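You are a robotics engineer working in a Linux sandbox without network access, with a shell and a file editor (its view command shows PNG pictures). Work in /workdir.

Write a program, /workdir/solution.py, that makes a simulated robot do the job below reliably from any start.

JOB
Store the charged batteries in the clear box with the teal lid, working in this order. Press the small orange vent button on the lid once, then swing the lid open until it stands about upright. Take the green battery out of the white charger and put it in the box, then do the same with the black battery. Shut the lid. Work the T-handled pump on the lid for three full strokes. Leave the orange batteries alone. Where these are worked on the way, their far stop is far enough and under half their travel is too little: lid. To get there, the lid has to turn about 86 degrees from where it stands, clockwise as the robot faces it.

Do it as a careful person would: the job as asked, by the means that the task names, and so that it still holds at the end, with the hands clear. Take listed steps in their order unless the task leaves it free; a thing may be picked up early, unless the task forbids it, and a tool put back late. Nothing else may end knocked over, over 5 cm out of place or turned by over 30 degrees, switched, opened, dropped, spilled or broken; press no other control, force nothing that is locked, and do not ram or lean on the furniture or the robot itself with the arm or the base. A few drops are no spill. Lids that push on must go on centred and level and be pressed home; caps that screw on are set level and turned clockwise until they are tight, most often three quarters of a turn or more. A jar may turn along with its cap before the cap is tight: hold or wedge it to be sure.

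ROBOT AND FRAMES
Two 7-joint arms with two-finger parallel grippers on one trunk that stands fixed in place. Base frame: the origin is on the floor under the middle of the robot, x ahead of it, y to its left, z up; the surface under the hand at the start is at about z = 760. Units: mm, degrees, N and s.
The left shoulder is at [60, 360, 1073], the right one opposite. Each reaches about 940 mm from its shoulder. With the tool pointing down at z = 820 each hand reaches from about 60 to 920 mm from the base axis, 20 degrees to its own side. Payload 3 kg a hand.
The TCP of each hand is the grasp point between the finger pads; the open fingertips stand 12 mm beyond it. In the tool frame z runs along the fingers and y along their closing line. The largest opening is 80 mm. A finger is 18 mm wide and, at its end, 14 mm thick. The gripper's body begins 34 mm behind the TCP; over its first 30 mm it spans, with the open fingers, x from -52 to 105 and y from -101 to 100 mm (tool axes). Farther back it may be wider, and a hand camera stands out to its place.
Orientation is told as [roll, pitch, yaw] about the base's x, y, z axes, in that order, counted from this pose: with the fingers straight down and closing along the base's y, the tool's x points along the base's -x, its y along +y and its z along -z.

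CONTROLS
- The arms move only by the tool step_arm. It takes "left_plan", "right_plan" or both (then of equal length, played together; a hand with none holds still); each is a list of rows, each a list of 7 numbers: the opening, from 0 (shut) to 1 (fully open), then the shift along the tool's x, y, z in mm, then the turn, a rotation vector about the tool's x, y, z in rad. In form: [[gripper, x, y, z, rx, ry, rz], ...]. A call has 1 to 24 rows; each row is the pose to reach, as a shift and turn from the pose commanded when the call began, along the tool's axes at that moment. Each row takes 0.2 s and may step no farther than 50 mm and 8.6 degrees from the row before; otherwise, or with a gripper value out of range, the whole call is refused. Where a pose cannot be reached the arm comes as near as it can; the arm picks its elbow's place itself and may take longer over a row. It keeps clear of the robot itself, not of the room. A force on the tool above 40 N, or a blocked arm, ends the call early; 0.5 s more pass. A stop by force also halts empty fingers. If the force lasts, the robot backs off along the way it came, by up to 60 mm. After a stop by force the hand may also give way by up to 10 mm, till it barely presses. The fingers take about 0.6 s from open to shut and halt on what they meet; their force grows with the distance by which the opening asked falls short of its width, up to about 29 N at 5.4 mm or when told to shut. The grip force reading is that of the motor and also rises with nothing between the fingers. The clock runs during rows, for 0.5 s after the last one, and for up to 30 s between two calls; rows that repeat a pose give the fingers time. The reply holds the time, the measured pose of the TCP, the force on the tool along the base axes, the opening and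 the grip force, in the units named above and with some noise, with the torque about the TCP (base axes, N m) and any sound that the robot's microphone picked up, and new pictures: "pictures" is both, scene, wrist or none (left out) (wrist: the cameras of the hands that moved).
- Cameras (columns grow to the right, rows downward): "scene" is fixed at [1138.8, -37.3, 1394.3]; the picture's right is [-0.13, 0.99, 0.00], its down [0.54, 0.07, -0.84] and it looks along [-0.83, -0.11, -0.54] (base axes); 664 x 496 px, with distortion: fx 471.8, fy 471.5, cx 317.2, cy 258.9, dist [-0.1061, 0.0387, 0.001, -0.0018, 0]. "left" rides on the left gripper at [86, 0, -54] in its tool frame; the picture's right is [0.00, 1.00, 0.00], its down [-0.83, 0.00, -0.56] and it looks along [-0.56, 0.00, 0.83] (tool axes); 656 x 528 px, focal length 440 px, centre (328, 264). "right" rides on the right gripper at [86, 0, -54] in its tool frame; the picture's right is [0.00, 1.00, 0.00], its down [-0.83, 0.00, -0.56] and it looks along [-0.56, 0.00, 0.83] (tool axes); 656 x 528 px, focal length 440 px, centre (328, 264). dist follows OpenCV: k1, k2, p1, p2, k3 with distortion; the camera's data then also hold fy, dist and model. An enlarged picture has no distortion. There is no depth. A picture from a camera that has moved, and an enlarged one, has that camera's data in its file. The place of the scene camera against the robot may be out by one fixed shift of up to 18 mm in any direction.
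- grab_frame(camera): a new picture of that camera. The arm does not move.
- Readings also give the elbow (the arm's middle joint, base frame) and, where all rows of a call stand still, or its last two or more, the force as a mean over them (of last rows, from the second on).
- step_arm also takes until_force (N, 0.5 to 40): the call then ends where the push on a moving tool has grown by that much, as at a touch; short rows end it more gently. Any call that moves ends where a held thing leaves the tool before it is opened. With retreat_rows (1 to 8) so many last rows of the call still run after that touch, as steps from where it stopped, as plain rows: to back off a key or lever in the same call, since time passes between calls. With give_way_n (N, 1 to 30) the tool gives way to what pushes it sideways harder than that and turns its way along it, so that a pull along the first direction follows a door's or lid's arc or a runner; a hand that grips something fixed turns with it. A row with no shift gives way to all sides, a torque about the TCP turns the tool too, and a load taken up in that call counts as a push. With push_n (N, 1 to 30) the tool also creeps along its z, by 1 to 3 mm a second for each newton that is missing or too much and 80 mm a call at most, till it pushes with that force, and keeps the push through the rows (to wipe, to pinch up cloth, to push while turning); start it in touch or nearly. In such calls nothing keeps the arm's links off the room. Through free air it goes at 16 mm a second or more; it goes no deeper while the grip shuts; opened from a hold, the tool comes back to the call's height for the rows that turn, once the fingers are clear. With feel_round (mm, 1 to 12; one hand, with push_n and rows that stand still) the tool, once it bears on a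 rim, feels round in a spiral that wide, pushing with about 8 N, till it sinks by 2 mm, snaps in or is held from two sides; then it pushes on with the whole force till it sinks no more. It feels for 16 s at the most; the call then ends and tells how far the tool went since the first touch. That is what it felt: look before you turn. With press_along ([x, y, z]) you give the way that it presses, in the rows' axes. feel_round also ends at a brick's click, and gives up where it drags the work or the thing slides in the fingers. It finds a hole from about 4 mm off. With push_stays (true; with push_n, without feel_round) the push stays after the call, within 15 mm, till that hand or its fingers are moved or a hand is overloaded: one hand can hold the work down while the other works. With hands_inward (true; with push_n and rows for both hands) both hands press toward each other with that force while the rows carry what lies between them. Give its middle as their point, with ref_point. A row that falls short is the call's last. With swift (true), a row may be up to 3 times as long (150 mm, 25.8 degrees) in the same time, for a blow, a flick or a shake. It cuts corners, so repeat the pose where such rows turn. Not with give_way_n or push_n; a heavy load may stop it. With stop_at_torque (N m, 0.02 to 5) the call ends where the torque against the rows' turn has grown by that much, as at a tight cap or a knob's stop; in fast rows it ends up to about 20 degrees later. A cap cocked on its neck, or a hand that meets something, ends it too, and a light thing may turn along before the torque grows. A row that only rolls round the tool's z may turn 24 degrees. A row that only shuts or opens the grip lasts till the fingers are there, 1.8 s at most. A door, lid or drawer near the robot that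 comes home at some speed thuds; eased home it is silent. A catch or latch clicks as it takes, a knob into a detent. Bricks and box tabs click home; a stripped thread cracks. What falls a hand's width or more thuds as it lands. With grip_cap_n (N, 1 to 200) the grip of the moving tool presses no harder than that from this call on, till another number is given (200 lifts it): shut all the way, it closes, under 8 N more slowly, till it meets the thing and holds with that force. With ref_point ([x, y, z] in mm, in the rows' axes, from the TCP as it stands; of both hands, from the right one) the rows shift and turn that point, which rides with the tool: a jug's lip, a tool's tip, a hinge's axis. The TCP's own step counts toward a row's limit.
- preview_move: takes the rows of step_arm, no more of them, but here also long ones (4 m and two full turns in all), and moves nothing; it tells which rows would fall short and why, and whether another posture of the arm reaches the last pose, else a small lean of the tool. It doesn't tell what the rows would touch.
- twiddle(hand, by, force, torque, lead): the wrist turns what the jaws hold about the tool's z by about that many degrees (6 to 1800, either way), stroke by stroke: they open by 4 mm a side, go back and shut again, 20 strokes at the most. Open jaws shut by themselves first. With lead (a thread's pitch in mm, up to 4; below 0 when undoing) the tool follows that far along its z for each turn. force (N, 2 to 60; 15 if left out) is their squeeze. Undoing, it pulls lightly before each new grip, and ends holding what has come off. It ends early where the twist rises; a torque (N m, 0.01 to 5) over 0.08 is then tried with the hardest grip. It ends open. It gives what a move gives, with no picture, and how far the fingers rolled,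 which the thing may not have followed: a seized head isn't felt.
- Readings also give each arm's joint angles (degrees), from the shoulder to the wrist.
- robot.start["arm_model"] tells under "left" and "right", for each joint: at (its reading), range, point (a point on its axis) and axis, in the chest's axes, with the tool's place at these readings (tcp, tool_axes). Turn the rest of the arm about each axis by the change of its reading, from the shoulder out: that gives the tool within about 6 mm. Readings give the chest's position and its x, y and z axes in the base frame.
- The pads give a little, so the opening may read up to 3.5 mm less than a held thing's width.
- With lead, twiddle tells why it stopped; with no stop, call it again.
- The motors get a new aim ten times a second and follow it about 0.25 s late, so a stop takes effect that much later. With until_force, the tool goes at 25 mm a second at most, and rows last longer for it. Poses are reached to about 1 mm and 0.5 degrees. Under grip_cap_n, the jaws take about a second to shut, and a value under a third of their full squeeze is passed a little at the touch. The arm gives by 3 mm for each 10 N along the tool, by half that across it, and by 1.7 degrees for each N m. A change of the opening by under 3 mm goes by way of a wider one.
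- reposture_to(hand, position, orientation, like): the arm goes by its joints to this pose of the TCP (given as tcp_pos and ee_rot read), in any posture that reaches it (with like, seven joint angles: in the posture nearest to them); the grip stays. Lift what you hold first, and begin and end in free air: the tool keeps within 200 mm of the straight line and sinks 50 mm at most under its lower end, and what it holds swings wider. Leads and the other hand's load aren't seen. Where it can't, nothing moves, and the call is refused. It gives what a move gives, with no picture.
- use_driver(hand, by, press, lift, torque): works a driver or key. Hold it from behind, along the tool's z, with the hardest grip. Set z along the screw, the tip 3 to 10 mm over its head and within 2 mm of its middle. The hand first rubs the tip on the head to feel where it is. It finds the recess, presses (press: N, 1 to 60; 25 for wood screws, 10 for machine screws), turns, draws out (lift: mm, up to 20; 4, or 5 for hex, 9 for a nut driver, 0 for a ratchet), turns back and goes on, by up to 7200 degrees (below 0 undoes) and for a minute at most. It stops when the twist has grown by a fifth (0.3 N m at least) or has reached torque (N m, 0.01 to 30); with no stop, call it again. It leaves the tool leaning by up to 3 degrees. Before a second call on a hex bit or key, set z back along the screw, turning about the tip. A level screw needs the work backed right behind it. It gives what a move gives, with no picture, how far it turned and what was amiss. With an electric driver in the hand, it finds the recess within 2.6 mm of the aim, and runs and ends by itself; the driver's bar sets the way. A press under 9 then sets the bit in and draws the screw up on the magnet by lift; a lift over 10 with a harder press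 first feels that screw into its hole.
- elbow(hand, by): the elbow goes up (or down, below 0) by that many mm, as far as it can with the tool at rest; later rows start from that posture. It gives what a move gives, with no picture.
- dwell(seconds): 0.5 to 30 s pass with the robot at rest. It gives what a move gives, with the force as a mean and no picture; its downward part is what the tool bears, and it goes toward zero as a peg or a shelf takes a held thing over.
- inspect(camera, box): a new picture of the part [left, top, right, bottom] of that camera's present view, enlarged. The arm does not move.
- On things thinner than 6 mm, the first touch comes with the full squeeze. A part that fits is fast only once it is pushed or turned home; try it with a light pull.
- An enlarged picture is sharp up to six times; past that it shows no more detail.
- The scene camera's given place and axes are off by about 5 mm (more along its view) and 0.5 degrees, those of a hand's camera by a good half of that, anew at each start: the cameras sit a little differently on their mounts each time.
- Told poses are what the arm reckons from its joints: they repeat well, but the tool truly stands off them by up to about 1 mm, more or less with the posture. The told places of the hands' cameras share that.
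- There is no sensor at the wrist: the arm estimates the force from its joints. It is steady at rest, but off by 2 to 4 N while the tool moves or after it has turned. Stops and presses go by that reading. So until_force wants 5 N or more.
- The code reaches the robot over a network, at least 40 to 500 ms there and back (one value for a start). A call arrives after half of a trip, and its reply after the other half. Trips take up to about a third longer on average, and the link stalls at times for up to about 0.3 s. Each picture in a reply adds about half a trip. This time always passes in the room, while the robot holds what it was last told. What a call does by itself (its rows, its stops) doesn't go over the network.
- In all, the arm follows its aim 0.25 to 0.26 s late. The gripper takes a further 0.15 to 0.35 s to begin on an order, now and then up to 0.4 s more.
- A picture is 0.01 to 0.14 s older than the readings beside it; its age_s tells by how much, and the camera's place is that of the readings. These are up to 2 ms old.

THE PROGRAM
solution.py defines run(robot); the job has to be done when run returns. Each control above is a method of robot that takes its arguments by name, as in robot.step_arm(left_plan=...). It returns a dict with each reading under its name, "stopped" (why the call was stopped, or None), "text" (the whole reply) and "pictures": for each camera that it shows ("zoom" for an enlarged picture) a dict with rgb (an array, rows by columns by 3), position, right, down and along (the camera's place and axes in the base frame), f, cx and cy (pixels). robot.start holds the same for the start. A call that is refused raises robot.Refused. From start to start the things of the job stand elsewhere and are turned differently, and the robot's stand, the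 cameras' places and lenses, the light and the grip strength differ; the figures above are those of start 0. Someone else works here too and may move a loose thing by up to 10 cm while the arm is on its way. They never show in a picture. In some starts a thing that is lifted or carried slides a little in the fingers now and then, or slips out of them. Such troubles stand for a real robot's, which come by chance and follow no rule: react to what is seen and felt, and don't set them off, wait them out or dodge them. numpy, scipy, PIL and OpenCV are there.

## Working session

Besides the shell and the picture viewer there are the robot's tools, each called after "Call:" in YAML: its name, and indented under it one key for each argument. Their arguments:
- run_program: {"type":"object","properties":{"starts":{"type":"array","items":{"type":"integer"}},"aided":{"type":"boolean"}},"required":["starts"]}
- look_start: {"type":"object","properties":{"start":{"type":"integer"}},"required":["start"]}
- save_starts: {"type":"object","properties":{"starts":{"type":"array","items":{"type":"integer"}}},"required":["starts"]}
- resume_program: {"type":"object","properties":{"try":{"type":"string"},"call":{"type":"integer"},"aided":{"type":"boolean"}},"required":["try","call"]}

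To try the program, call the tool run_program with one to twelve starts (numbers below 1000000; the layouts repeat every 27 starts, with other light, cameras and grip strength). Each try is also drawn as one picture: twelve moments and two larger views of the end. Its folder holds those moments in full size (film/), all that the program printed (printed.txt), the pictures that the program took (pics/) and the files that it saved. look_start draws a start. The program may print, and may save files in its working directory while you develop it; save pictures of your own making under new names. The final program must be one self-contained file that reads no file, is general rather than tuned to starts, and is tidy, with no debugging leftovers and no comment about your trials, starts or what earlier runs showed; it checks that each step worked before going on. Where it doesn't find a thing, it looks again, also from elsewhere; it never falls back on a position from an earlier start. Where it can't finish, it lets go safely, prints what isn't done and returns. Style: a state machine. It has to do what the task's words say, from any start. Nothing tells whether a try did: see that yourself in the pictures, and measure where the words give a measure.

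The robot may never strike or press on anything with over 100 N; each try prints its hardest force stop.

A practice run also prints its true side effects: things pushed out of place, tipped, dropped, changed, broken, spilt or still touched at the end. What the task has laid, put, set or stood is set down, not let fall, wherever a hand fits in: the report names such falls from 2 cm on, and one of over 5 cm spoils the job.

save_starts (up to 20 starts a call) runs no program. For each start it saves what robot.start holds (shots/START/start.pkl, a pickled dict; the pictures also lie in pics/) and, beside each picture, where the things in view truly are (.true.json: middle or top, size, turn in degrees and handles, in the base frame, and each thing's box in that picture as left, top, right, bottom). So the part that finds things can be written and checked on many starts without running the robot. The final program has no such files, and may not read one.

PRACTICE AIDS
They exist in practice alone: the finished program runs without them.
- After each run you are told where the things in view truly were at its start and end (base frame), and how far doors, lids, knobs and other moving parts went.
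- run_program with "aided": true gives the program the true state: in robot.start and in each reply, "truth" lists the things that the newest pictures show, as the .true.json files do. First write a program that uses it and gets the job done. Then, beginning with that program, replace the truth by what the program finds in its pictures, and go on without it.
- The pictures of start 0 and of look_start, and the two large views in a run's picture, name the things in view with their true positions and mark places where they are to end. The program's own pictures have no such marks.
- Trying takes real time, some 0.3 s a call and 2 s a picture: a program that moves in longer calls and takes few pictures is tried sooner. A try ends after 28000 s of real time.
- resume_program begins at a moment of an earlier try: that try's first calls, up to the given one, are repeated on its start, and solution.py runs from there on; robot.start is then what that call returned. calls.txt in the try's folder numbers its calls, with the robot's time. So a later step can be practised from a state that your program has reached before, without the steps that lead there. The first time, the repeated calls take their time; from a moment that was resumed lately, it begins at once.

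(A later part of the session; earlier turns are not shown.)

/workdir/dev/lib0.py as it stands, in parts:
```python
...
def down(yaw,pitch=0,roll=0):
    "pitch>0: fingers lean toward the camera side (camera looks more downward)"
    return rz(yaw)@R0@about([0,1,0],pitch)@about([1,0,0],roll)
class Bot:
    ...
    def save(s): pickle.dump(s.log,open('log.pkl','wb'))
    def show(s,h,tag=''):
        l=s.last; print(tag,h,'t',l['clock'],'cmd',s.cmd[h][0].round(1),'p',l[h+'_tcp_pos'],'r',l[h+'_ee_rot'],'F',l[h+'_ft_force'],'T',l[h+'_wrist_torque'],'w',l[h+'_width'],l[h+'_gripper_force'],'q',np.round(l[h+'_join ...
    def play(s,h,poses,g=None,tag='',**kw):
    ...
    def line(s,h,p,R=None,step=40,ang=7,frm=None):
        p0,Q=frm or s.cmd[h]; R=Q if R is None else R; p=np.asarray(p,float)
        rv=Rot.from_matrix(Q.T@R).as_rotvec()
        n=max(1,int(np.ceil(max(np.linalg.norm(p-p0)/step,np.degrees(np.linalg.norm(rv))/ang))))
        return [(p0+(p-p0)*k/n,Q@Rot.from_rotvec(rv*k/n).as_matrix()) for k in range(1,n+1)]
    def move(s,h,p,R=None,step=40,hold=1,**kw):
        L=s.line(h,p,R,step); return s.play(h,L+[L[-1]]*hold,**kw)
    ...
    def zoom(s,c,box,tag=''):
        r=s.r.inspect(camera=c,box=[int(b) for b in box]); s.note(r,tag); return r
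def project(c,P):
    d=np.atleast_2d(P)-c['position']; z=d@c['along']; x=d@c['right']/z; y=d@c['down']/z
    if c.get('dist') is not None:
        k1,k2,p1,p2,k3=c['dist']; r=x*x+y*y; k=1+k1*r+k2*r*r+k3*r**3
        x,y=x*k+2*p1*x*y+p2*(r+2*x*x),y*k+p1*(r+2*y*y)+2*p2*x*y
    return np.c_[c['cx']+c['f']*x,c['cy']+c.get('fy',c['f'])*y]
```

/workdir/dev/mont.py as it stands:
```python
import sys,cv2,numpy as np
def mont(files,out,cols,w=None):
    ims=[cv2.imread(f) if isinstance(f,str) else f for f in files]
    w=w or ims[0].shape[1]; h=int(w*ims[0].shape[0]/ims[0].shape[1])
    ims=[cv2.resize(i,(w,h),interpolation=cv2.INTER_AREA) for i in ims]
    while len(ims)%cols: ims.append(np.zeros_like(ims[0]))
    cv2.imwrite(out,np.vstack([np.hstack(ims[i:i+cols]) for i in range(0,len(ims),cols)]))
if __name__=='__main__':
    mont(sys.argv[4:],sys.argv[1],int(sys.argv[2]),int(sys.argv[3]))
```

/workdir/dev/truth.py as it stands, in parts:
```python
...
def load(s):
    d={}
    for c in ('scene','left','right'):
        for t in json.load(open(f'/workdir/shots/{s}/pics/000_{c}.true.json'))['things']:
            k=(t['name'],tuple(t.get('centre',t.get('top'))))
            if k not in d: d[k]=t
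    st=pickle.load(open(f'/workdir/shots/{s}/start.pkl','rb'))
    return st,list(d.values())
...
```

View /tmp/a.jpg

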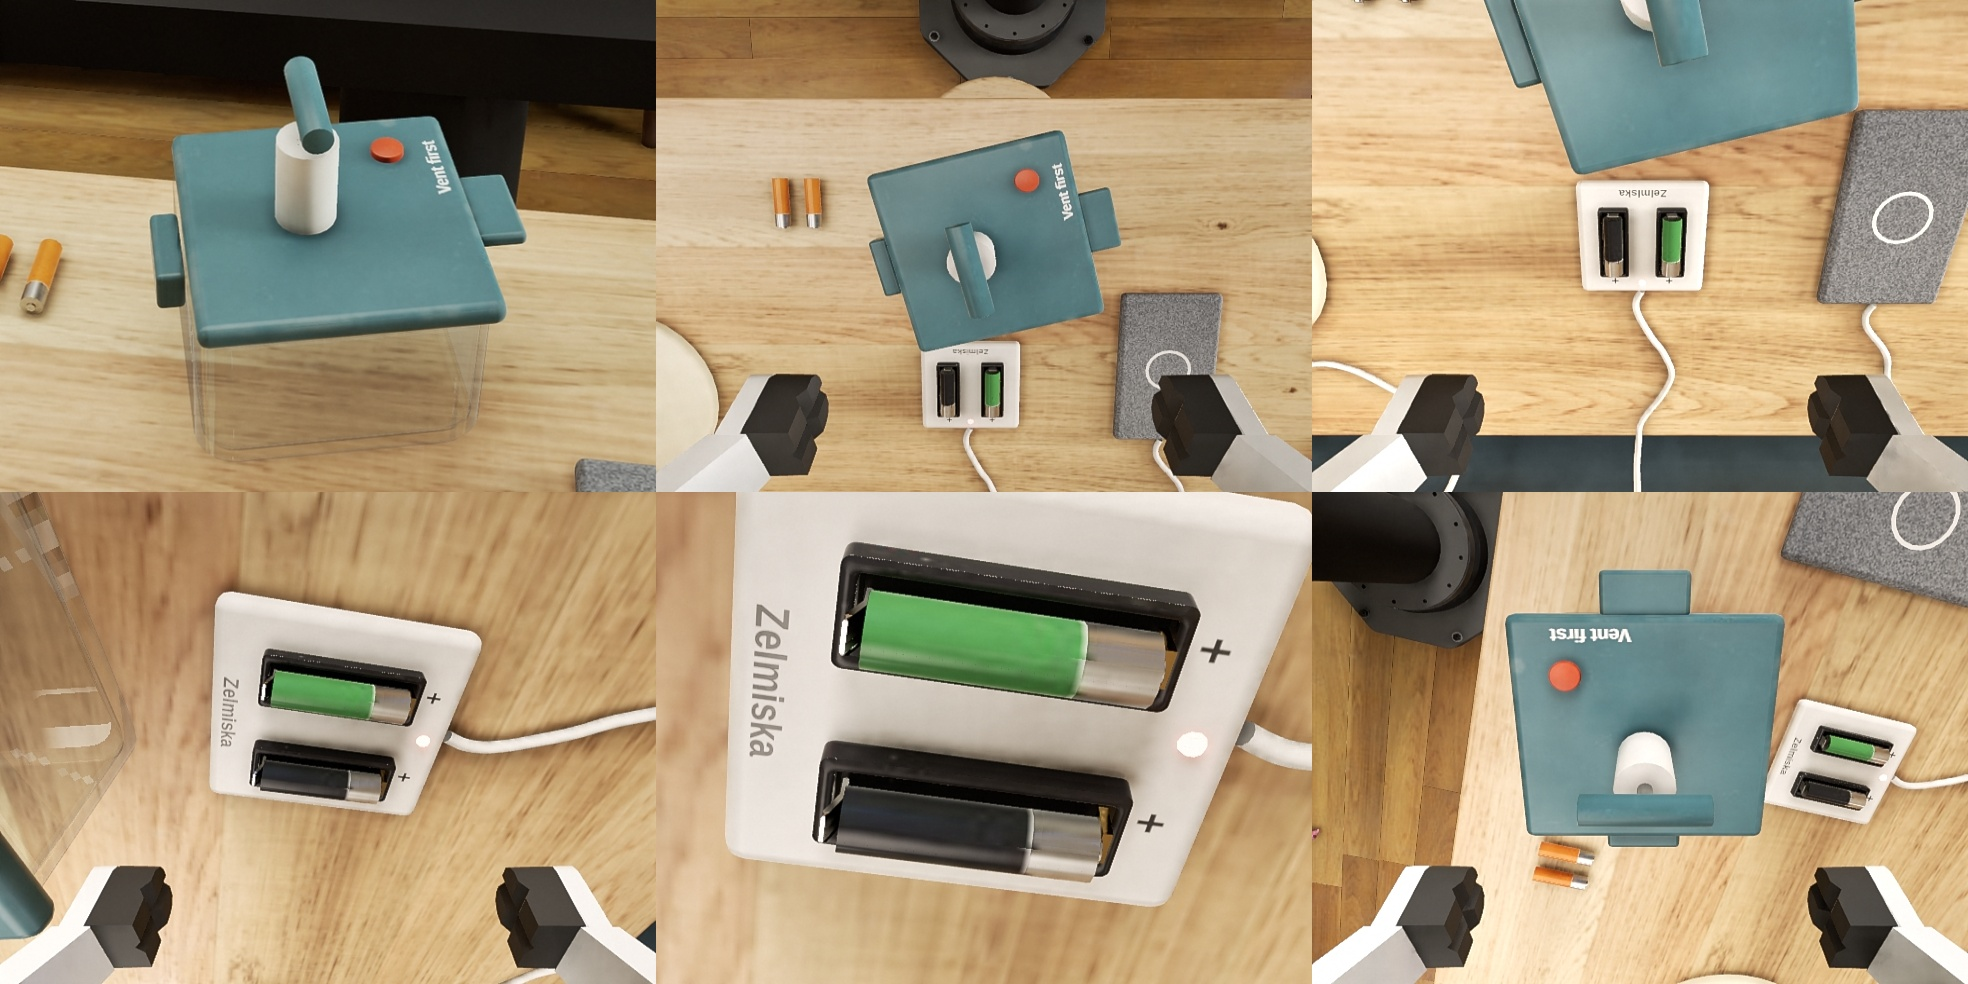

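View /tmp/b.jpg

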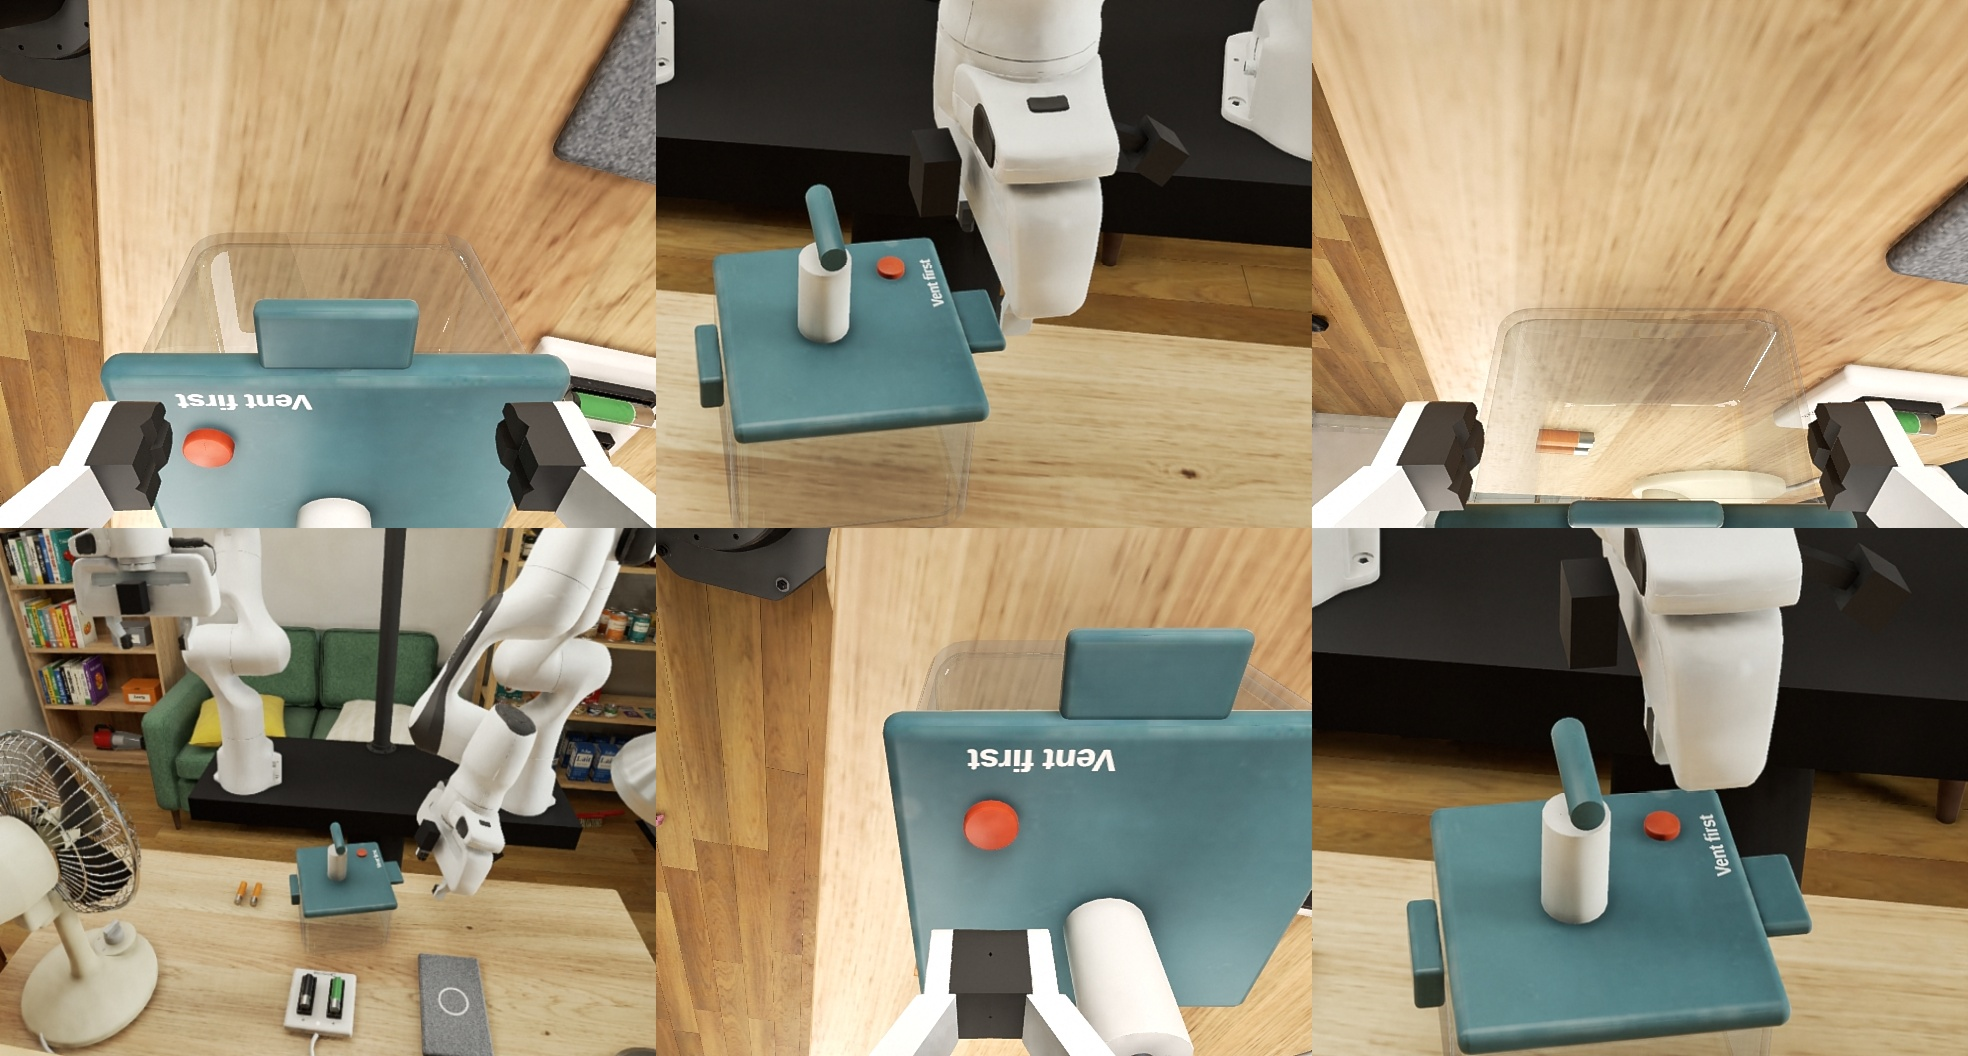

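```bash
cd /workdir; cat > dev/rect.py <<'E'
import sys; sys.path.insert(0,'/workdir/dev')
from lib0 import *
import json
def loadpic(f):
    c=json.load(open(f.replace('.png','.json')))
    for k in('position','right','down','along'): c[k]=np.array(c[k])
    if 'dist' in c: c['dist']=np.array(c['dist'])
    c['rgb']=cv2.imread(f)[:,:,::-1].copy(); return c
def rect(c,o,a,b,ar,br,s,grid=10):
    A,B=np.meshgrid(np.arange(ar[0],ar[1],1/s),np.arange(br[1],br[0],-1/s))
    P=o+A.reshape(-1,1)*a+B.reshape(-1,1)*b
    q=project(c,P).astype(np.float32)-0.5
    im=cv2.remap(c['rgb'][:,:,::-1].copy(),q[:,0].reshape(A.shape),q[:,1].reshape(A.shape),cv2.INTER_CUBIC)
    ov=im.copy()
    for x in range(int(np.ceil(ar[0]/grid))*grid,int(ar[1]),grid):
        X=int((x-ar[0])*s); cv2.line(ov,(X,0),(X,im.shape[0]),(0,0,255),1)
    for y in range(int(np.ceil(br[0]/grid))*grid,int(br[1]),grid):
        Y=int((br[1]-y)*s); cv2.line(ov,(0,Y),(im.shape[1],Y),(0,0,255),1)
    im=cv2.addWeighted(im,.7,ov,.3,0)
    for x in range(int(np.ceil(ar[0]/grid))*grid,int(ar[1]),grid):
        cv2.putText(im,str(x),(int((x-ar[0])*s)+1,12),0,.35,(255,0,0),1)
    for y in range(int(np.ceil(br[0]/grid))*grid,int(br[1]),grid):
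        cv2.putText(im,str(y),(0,int((br[1]-y)*s)-1),0,.35,(255,0,0),1)
    return im
E
python3 - <<'E'
import sys; sys.path.insert(0,'/workdir/dev')
from rect import *
D='/workdir/runs/002_start0/pics/'
d=np.radians(104.3); u=np.array([np.cos(d),np.sin(d),0]); v=np.array([-u[1],u[0],0])
o=lambda z:np.array([540,-145,z])
a=rect(loadpic(D+'002_left.png'),o(858),u,v,(-20,200),(-95,95),4)
b=rect(loadpic(D+'009_left.png'),o(858),u,v,(-20,200),(-95,95),4)
c=rect(loadpic(D+'002_left.png'),o(932),u,v,(50,100),(-95,95),4)
cv2.imwrite('/tmp/a.jpg',np.hstack([a,b,c]))
X,Y,Z=np.eye(3)
ims=[rect(loadpic(D+f),np.array([690,-80,785.]),X,Y,(-40,40),(-40,40),8,5) for f in('002_left.png','003_left.png','007_zoom.png')]
cv2.imwrite('/tmp/b.jpg',np.hstack(ims))
E
```

```text
(no output)
```

View /tmp/a.jpg

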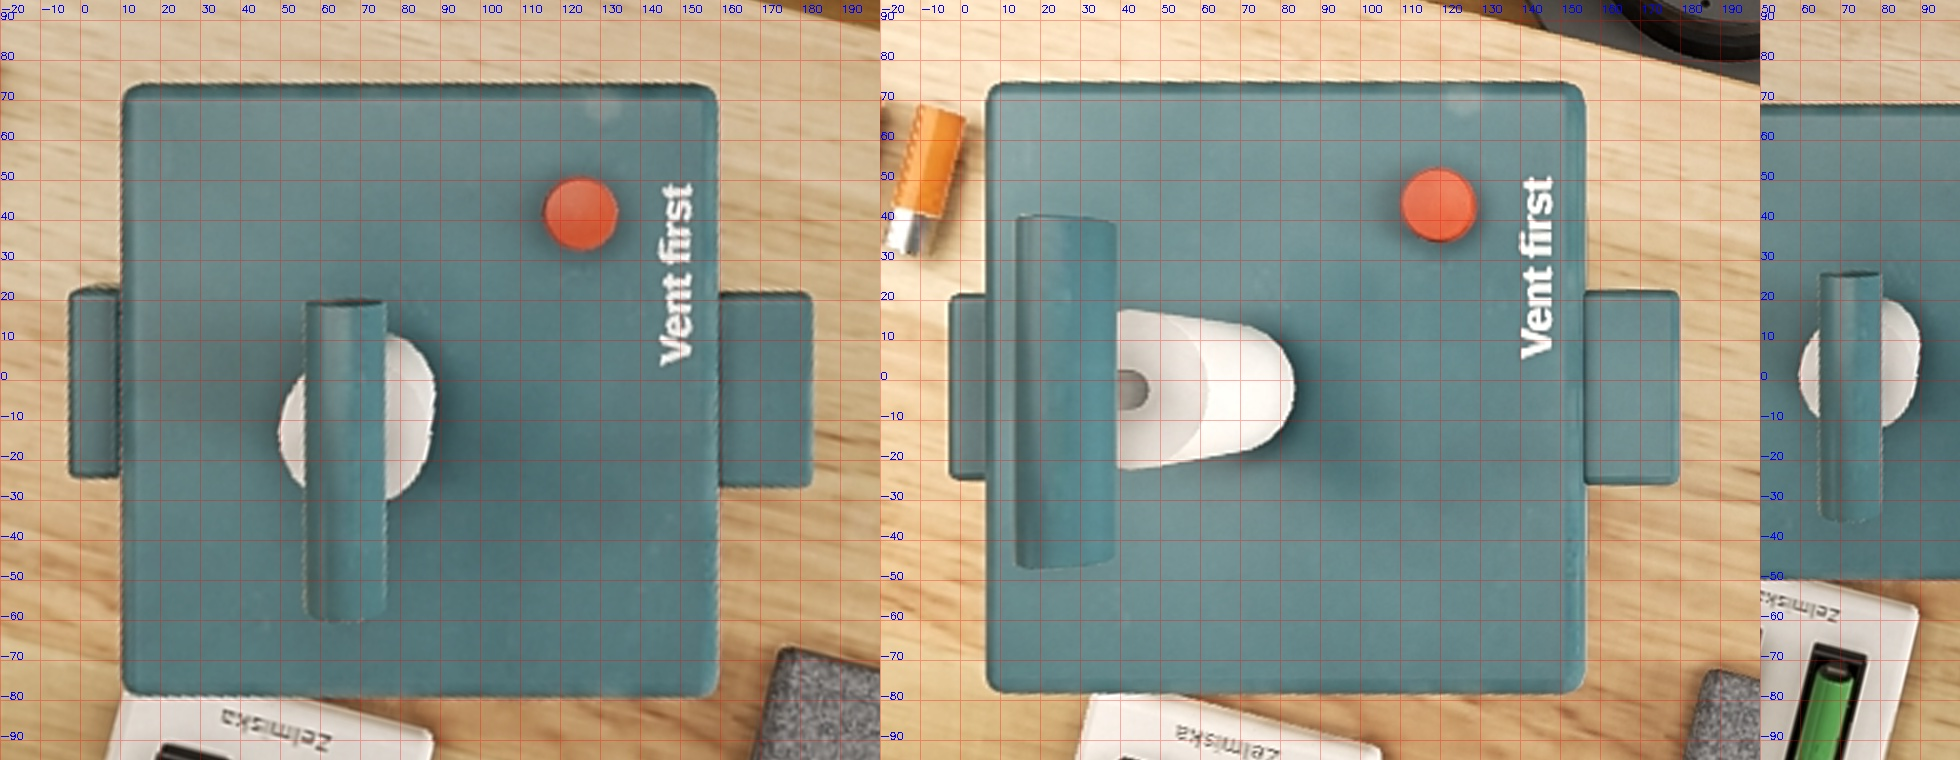

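View /tmp/b.jpg

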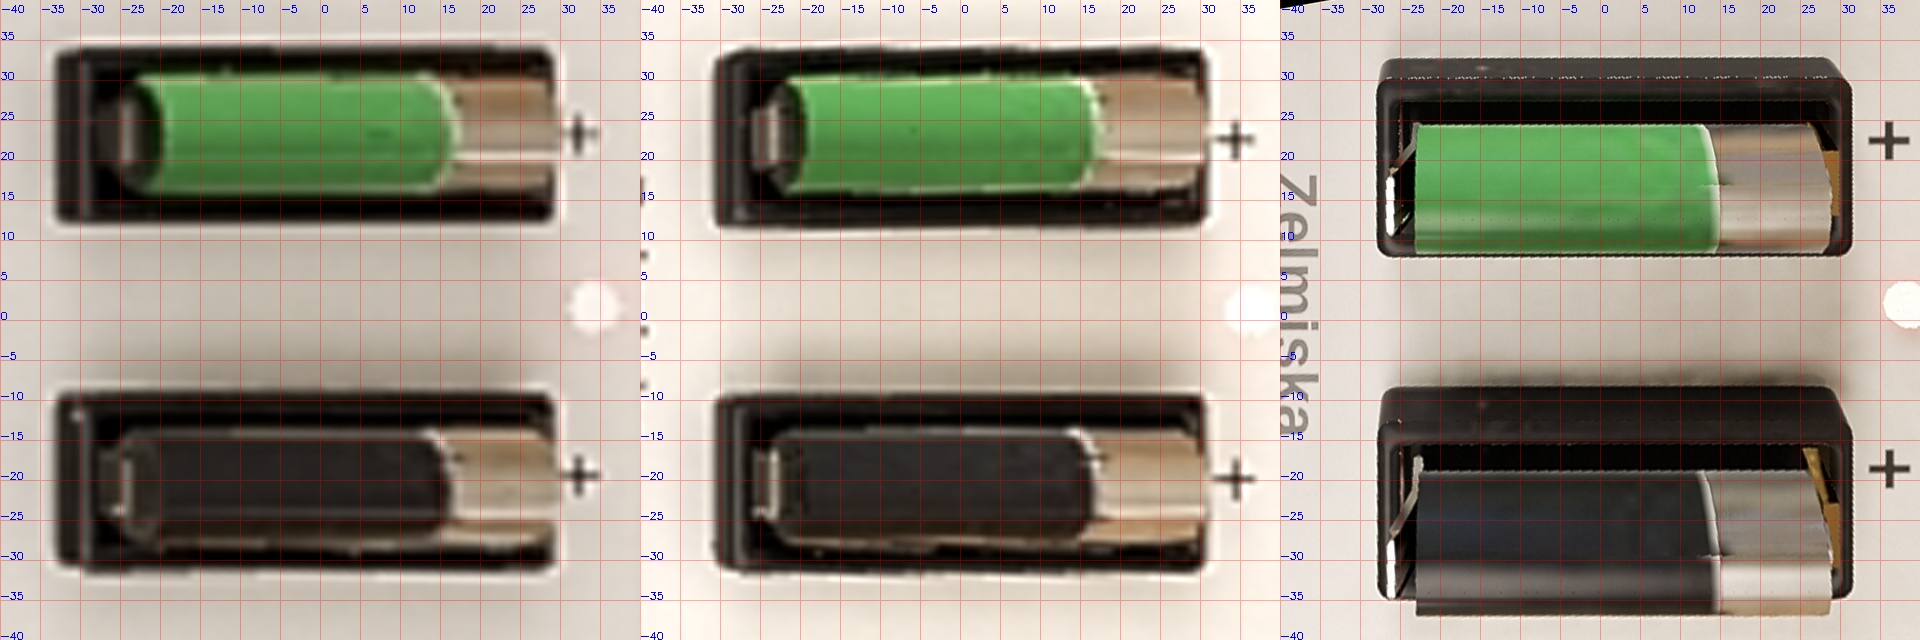

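```bash
cd /workdir; cat >> dev/lib0.py <<'E'
def tr(r,*names):
    for t in r.get('truth') or []:
        if any(n in t['name'] for n in names): print('    T',t['name'],{k:t[k] for k in('centre','top','now','yaw','tilt','pivot') if k in t})
E
sed -i "s/'q',np.round(l\[h+'_joint angles'\]).astype(int).tolist(),//; s/startswith(('left_','right_',/startswith(('left','right',/" dev/lib0.py
cat dev/lib0.py > solution.py; cat >> solution.py <<'E'
def run(robot):
    b=Bot(robot)
    lid=b.truth['lid']; piv=np.array(lid['pivot']); u=np.array(lid['handles'][0])-piv; u[2]=0; u/=np.linalg.norm(u); Z=np.array([0,0,1.]); v=np.cross(Z,u)
    d=np.degrees(np.arctan2(u[1],u[0]))
    P=lambda a,c,z: np.r_[(piv+a*u+c*v)[:2],z]
    sc=robot.start['pictures']['scene']
    def szoom(p,r,tag):
        x,y=project(sc,p)[0]; rr=b.zoom('scene',[max(0,x-r*1.33),max(0,y-r),min(664,x+r*1.33),min(496,y+r)],tag); tr(rr,'lid','box','vent','pump'); return rr
    h='left'
    b.zoom(h,[60,380,210,520],'finger')
    b.move(h,P(150,0,1020),down(d-180,-15),g=0)
    R=down(d-180,-18); edge=R@np.array([9,0,12.])
    b.move(h,P(150,45,920)-edge,R)
    b.move(h,P(128,45,872)-edge,R,step=15,hold=2)
    r=b.move(h,P(128,45,856)-edge,R,step=2,until_force=8,hold=0,tag='press')
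    b.play(h,[b.cmd[h]]*3,tag='still')
    szoom(P(100,0,900),60,'press')
    b.move(h,P(140,45,890)-edge,R,step=10)
    b.move(h,P(174,0,890),down(d-180,-20),g=.85,step=20)
    b.move(h,P(174,0,853),step=10,pictures='wrist')
    b.play(h,[b.cmd[h]]*3,g=0,grip_cap_n=10,tag='grip',pictures='wrist')
    def arc(a):
        r=174; a_=np.radians(a)
        return P(r*np.cos(a_)+np.sin(a_),0,854+r*np.sin(a_)-np.cos(a_)),down(d-180,-20+30*a/90)
    for a0,a1 in((0,12),(12,30),(30,45)):
        r=b.play(h,[arc(a) for a in np.linspace(a0,a1,7)[1:]]+[arc(a1)]*2,tag='arc%d'%a1,pictures='wrist'); tr(r,'lid','box')
    szoom(P(80,0,930),90,'half')
    for a0,a1 in((45,65),(65,88)):
        r=b.play(h,[arc(a) for a in np.linspace(a0,a1,7)[1:]]+[arc(a1)]*2,tag='arc%d'%a1,pictures='wrist'); tr(r,'lid','box')
    szoom(P(40,0,930),110,'open')
    r=b.play(h,[b.cmd[h]]*4,g=1,tag='release',pictures='wrist'); tr(r,'lid','box')
    b.move(h,b.cmd[h][0]+[0,0,50])
    r=b.move(h,P(100,0,1100),down(d-180,15),pictures='both'); tr(r,'lid','box')
    b.move(h,[650,-58,1100],down(0,0))
    r=b.move(h,[690,-58,830],down(0,0),g=.25,pictures='wrist'); tr(r,'batt')
    b.move(h,[690,-58,808],hold=3)
    r=b.move(h,[690,-58,785],step=1.5,until_force=6,hold=0,tag='touch',pictures='wrist'); tr(r,'batt')
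    b.play(h,[b.cmd[h]]*3,tag='still')
    b.zoom(h,[228,340,428,500],'touch')
    b.save()
E
```

```text
(no output)
```

Call:
run_program:
  starts: [0]
  aided: true

```text
start 0: the program ran to its end; ended at 51 s after 27 calls; force stops 0; side effects: vacuum box is still touched; picture: runs/003_start0/film.png
truly, at the start (base frame, mm): vent key middle [466.0, -35.0, 862.0], slid to -0.0 (shut 0.0, open 2.0); lid middle [519.0, -62.0, 857.0], turned to -0.0 degrees (shut 0.0, open 90.0); rechargeable battery middle [690.0, -58.0, 786.0], turned -90.0 degrees; vacuum box top [520.0, -65.0, 764.0], turned -166.0 degrees; rechargeable battery middle [690.0, -102.0, 786.0], turned -90.0 degrees; pump handle middle [522.0, -75.0, 932.0], slid to -0.0 (shut 0.0, open 40.0); desk fan vanes middle [675.0, -441.0, 1025.0], turned to 0.0 degrees (shut 0.0, open 180.0); desk fan middle [715.0, -451.0, 959.0], turned -105.0 degrees; desk fan speed dial middle [647.0, -433.0, 807.0], turned to 0.0 degrees (shut 0.0, open 120.0)
truly, at the end (base frame, mm): vent key middle [501.0, -170.0, 979.0], slid to -0.0 (shut 0.0, open 2.0); lid middle [543.0, -153.0, 940.0], turned to 90.0 degrees (shut 0.0, open 90.0); rechargeable battery middle [690.0, -58.0, 786.0], turned -90.0 degrees; rechargeable battery middle [690.0, -102.0, 786.0], turned -90.0 degrees; pump handle middle [562.0, -226.0, 927.0], slid to -0.0 (shut 0.0, open 40.0); spring contact middle [664.0, -58.0, 783.0], slid to 1.5 (shut 0.0, open 2.0); battery charger middle [690.0, -80.0, 772.0], turned -90.0 degrees; spring contact middle [664.0, -102.0, 783.0], slid to 1.5 (shut 0.0, open 2.0); vacuum box middle [524.0, -77.0, 804.0], turned -166.0 degrees; charging pad middle [670.0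, 120.0, 766.0], turned -90.0 degrees; battery charger cord middle [872.0, -75.0, 797.0]; rechargeable battery middle [490.0, -230.0, 767.0], turned -90.0 degrees; charging pad cord middle [877.0, 139.0, 798.0]; desk fan vanes middle [675.0, -441.0, 1025.0], turned to 0.0 degrees (shut 0.0, open 180.0); rechargeable battery middle [490.0, -260.0, 767.0], turned -90.0 degrees; desk fan cord middle [878.0, -324.0, 792.0]
truly, parts that move: vent key slides from 0 (shut) to 2 (open) mm: -0 at the start, -0 to 1.6 on the way, -0 at the end; lid turns from 0 (shut) to 90 (open) degrees: -0 at the start, -0 to 90 on the way, 90 at the end; pump handle slides from 0 (shut) to 40 (open) mm: -0 at the start, -0 to -0 on the way, -0 at the end; desk fan vanes turns from 0 (shut) to 180 (open) degrees: 0 at the start, 0 to 0 on the way, 0 at the end; desk fan speed dial turns from 0 (shut) to 120 (open) degrees: 0 at the start, 0 to 0 on the way, 0 at the end; spring contact slides from 0 (shut) to 2 (open) mm: 1.5 at the start, 1.5 to 1.5 on the way, 1.5 at the end
, -0.33] w 80.0 0.1  []
 left t 38.1 cmd [ 515.5  -48.1 1100. ] p [515.5, -46.9, 1099.4] r [-0.2, 15.0, -76.0] F [0.8, -0.6, -0.5] T [-0.03, -0.05, -0.36] w 80.0 0.1  []
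    T lid {'centre': [541.0, -147.0, 940.0], 'now': 86.5, 'pivot': [542.0, -149.0, 854.0]}
    T vacuum box {'top': [521.0, -69.0, 764.0], 'yaw': -166.0}
    T vacuum box {'centre': [523.0, -76.0, 804.0], 'yaw': -166.0, 'tilt': 0}
 left t 41.7 cmd [ 650.  -58. 1100.] p [650.5, -57.3, 1099.3] r [0.1, 0.1, 0.0] F [-2.5, -4.3, -1.7] T [0.17, -0.42, -0.26] w 80.0 0.0  []
 left t 44.0 cmd [690. -58. 830.] p [689.9, -58.0, 828.3] r [-0.2, 0.2, -0.1] F [-1.2, -5.4, -1.5] T [0.14, -0.25, -0.14] w 58.5 0.0  []
    T rechargeable battery {'centre': [690.0, -58.0, 786.0], 'yaw': -90.0, 'tilt': 0}
    T rechargeable battery {'centre': [690.0, -102.0, 786.0], 'yaw': -90.0, 'tilt': 0}
    T battery charger {'centre': [690.0, -80.0, 772.0], 'yaw': -90.0, 'tilt': 0}
    T battery charger cord {'centre': [872.0, -75.0, 797.0]}
    T rechargeable battery {'centre': [490.0, -230.0, 767.0], 'yaw': -90.0, 'tilt': 0}
    T rechargeable battery {'centre': [490.0, -260.0, 767.0], 'yaw': -90.0, 'tilt': 0}
 left t 45.7 cmd [690. -58. 808.] p [690.3, -58.0, 807.1] r [-0.1, 0.3, -0.1] F [-2.2, -4.4, -0.8] T [0.13, -0.37, -0.13] w 33.9 0.1  ['the left forearm leant on something, up to 6 N']
touch left t 48.8 cmd [690. -58. 785.] p [689.5, -58.0, 794.9] r [-0.1, 0.4, 0.0] F [-0.3, -0.8, -0.1] T [0.05, 0.01, 0.01] w 19.9 0.0 STOP stopped in row 12 (left hand): the force on the tool changed by as much as was asked; the commanded pose now lies on the row's line, as far along as the tool got ['the left forearm leant on something, up to 5 N', "stopped in row 12 (left hand): the force on the tool changed by as much as was asked; the commanded pose now lies on the row's line, as far along as the tool got"]
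    T rechargeable battery {'centre': [690.0, -58.0, 786.0], 'yaw': -90.0, 'tilt': 0}
    T rechargeable battery {'centre': [690.0, -102.0, 786.0], 'yaw': -90.0, 'tilt': 0}
    T battery charger {'centre': [690.0, -80.0, 772.0], 'yaw': -90.0, 'tilt': 0}
    T battery charger cord {'centre': [872.0, -75.0, 797.0]}
    T rechargeable battery {'centre': [490.0, -230.0, 767.0], 'yaw': -90.0, 'tilt': 0}
    T rechargeable battery {'centre': [490.0, -260.0, 767.0], 'yaw': -90.0, 'tilt': 0}
still left t 50.2 cmd [689.5 -58.  794.9] p [689.6, -57.9, 794.9] r [-0.1, 0.4, 0.0] F [-1.0, -0.6, 0.6] T [0.04, 0.14, -0.08] w 19.9 0.1  []
```

```bash
cd /workdir/runs/003_start0; head -62 printed.txt | grep -v "vacuum box {'centre" | cut -c1-200; ls pics/*.png | tr '\n' ' '; cd pics; python3 /workdir/dev/mont.py /tmp/a.jpg 3 600 $(ls *zoom.png) $(ls *left.png | sed -n '3p;6p;8p;10p')
```

```text
 left t 3.6 cmd [5.032e+02 4.000e-01 1.020e+03] p [503.3, 0.2, 1020.1] r [0.0, -15.2, -75.8] F [2.5, 4.4, 3.2] T [-0.28, 0.68, -0.09] w 0.0 20.1  []
 left t 5.2 cmd [460.8 -15.3 934.2] p [460.3, -15.0, 933.9] r [0.1, -18.0, -75.8] F [2.9, 3.4, 1.7] T [0.01, 0.42, 0.01] w 0.0 19.9  []
 left t 7.1 cmd [466.2 -36.6 886.2] p [465.9, -37.2, 886.4] r [0.1, -18.0, -75.8] F [1.8, 4.8, 2.3] T [-0.12, 0.4, -0.08] w 0.0 20.6  []
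press left t 9.6 cmd [466.2 -36.6 870.2] p [465.9, -37.0, 876.6] r [0.1, -17.9, -75.8] F [1.2, -0.8, 1.3] T [-0.09, 0.33, -0.11] w 0.0 20.4 STOP stopped in row 8 (left hand): the force on the tool cha
still left t 10.9 cmd [465.9 -37.  876.6] p [465.9, -37.0, 876.7] r [0.1, -17.9, -75.8] F [1.3, -0.7, 1.1] T [-0.05, 0.32, -0.17] w 0.0 21.4  []
    T vent key {'centre': [466.0, -35.0, 861.0], 'now': 1.5}
    T lid {'centre': [519.0, -62.0, 857.0], 'now': -0.0, 'pivot': [540.0, -145.0, 854.0]}
    T vacuum box {'top': [520.0, -65.0, 764.0], 'yaw': -166.0}
    T pump handle {'centre': [522.0, -75.0, 932.0], 'now': -0.0}
 left t 12.9 cmd [463.2 -25.  904.2] p [463.3, -24.6, 903.6] r [0.1, -18.0, -75.7] F [0.8, -0.8, -0.4] T [0.0, 0.18, 0.09] w 0.0 20.1  []
 left t 14.7 cmd [497.3  23.7 890. ] p [497.9, 24.0, 889.4] r [-0.1, -19.9, -76.0] F [1.6, -0.5, 0.2] T [0.07, 0.09, 0.02] w 67.9 0.0  []
 left t 16.5 cmd [497.3  23.7 853. ] p [497.4, 23.7, 851.9] r [-0.1, -19.9, -75.9] F [1.9, 1.1, 0.0] T [-0.12, 0.23, 0.07] w 67.9 0.0  []
grip left t 19.5 cmd [497.3  23.7 853. ] p [497.5, 23.7, 852.1] r [-0.1, -19.9, -75.9] F [2.0, 0.6, 0.1] T [-0.04, 0.44, 0.11] w 49.9 9.1  []
arc12 left t 22.5 cmd [498.2  20.2 889.2] p [498.2, 20.9, 888.5] r [0.0, -16.1, -75.8] F [0.0, 0.5, -1.9] T [0.01, 0.09, -0.02] w 49.9 9.5  []
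    T lid {'centre': [520.0, -64.0, 874.0], 'now': 11.9, 'pivot': [540.0, -145.0, 854.0]}
    T vacuum box {'top': [520.0, -65.0, 764.0], 'yaw': -166.0}
arc30 left t 24.9 cmd [502.9   1.6 940.1] p [503.2, 2.4, 939.3] r [0.0, -9.9, -75.7] F [-0.5, 0.8, -1.5] T [0.04, 0.15, -0.1] w 49.9 9.5  []
    T lid {'centre': [523.0, -75.0, 899.0], 'now': 29.7, 'pivot': [541.0, -146.0, 854.0]}
    T vacuum box {'top': [521.0, -66.0, 764.0], 'yaw': -166.0}
arc45 left t 27.4 cmd [509.7 -25.  976.3] p [510.2, -24.3, 975.7] r [0.0, -5.2, -75.7] F [-0.3, 0.4, -0.4] T [-0.05, -0.01, -0.2] w 49.9 9.4  []
    T lid {'centre': [527.0, -90.0, 916.0], 'now': 44.3, 'pivot': [542.0, -148.0, 854.0]}
    T vacuum box {'top': [521.0, -67.0, 764.0], 'yaw': -166.0}
    T vent key {'centre': [477.0, -78.0, 947.0], 'now': -0.0}
    T lid {'centre': [527.0, -90.0, 916.0], 'now': 44.3, 'pivot': [542.0, -148.0, 854.0]}
    T vacuum box {'top': [521.0, -67.0, 764.0], 'yaw': -166.0}
    T pump handle {'centre': [542.0, -150.0, 961.0], 'now': -0.0}
arc65 left t 30.2 cmd [ 521.7  -72.8 1011.3] p [522.1, -71.9, 1011.4] r [0.0, 1.6, -75.7] F [1.9, 2.0, 0.8] T [0.04, 0.29, -0.23] w 49.9 8.9  []
    T lid {'centre': [533.0, -114.0, 932.0], 'now': 63.8, 'pivot': [541.0, -149.0, 854.0]}
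    T vacuum box {'top': [521.0, -68.0, 764.0], 'yaw': -166.0}
arc88 left t 32.6 cmd [ 538.3 -138.1 1027.9] p [538.7, -137.9, 1029.4] r [0.0, 9.2, -75.8] F [1.5, 1.2, 1.7] T [-0.22, 0.07, -0.45] w 49.9 9.3  []
    T lid {'centre': [541.0, -147.0, 940.0], 'now': 86.6, 'pivot': [542.0, -149.0, 854.0]}
    T vacuum box {'top': [521.0, -69.0, 764.0], 'yaw': -166.0}
    T vent key {'centre': [498.0, -161.0, 979.0], 'now': -0.0}
    T lid {'centre': [541.0, -147.0, 940.0], 'now': 86.6, 'pivot': [542.0, -149.0, 854.0]}
    T vacuum box {'top': [521.0, -69.0, 764.0], 'yaw': -166.0}
    T pump handle {'centre': [560.0, -220.0, 931.0], 'now': -0.0}
release left t 35.0 cmd [ 538.3 -138.1 1027.9] p [538.1, -138.5, 1028.5] r [0.0, 9.2, -75.8] F [-0.9, -1.5, 1.7] T [0.1, 0.04, -0.45] w 80.0 0.1  []
    T lid {'centre': [541.0, -147.0, 940.0], 'now': 86.6, 'pivot': [542.0, -149.0, 854.0]}
    T vacuum box {'top': [521.0, -69.0, 764.0], 'yaw': -166.0}
 left t 36.5 cmd [ 538.3 -138.1 1077.9] p [538.6, -137.5, 1077.5] r [0.0, 9.2, -75.8] F [0.4, 0.4, -0.4] T [-0.19, 0.18, -0.33] w 80.0 0.1  []
 left t 38.1 cmd [ 515.5  -48.1 1100. ] p [515.5, -46.9, 1099.4] r [-0.2, 15.0, -76.0] F [0.8, -0.6, -0.5] T [-0.03, -0.05, -0.36] w 80.0 0.1  []
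    T lid {'centre': [541.0, -147.0, 940.0], 'now': 86.5, 'pivot': [542.0, -149.0, 854.0]}
    T vacuum box {'top': [521.0, -69.0, 764.0], 'yaw': -166.0}
 left t 41.7 cmd [ 650.  -58. 1100.] p [650.5, -57.3, 1099.3] r [0.1, 0.1, 0.0] F [-2.5, -4.3, -1.7] T [0.17, -0.42, -0.26] w 80.0 0.0  []
 left t 44.0 cmd [690. -58. 830.] p [689.9, -58.0, 828.3] r [-0.2, 0.2, -0.1] F [-1.2, -5.4, -1.5] T [0.14, -0.25, -0.14] w 58.5 0.0  []
    T rechargeable battery {'centre': [690.0, -58.0, 786.0], 'yaw': -90.0, 'tilt': 0}
    T rechargeable battery {'centre': [690.0, -102.0, 786.0], 'yaw': -90.0, 'tilt': 0}
    T battery charger {'centre': [690.0, -80.0, 772.0], 'yaw': -90.0, 'tilt': 0}
    T battery charger cord {'centre': [872.0, -75.0, 797.0]}
    T rechargeable battery {'centre': [490.0, -230.0, 767.0], 'yaw': -90.0, 'tilt': 0}
    T rechargeable battery {'centre': [490.0, -260.0, 767.0], 'yaw': -90.0, 'tilt': 0}
 left t 45.7 cmd [690. -58. 808.] p [690.3, -58.0, 807.1] r [-0.1, 0.3, -0.1] F [-2.2, -4.4, -0.8] T [0.13, -0.37, -0.13] w 33.9 0.1  ['the left forearm leant on something, up to 6 N']
pics/000_left.png pics/000_right.png pics/000_scene.png pics/001_zoom.png pics/009_zoom.png pics/012_left.png pics/014_left.png pics/015_left.png pics/017_left.png pics/018_left.png pics/019_zoom.png pics/021_left.png pics/022_left.png pics/023_zoom.png pics/025_left.png pics/027_left.png pics/027_scene.png pics/029_left.png pics/032_left.png pics/035_zoom.png 
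```

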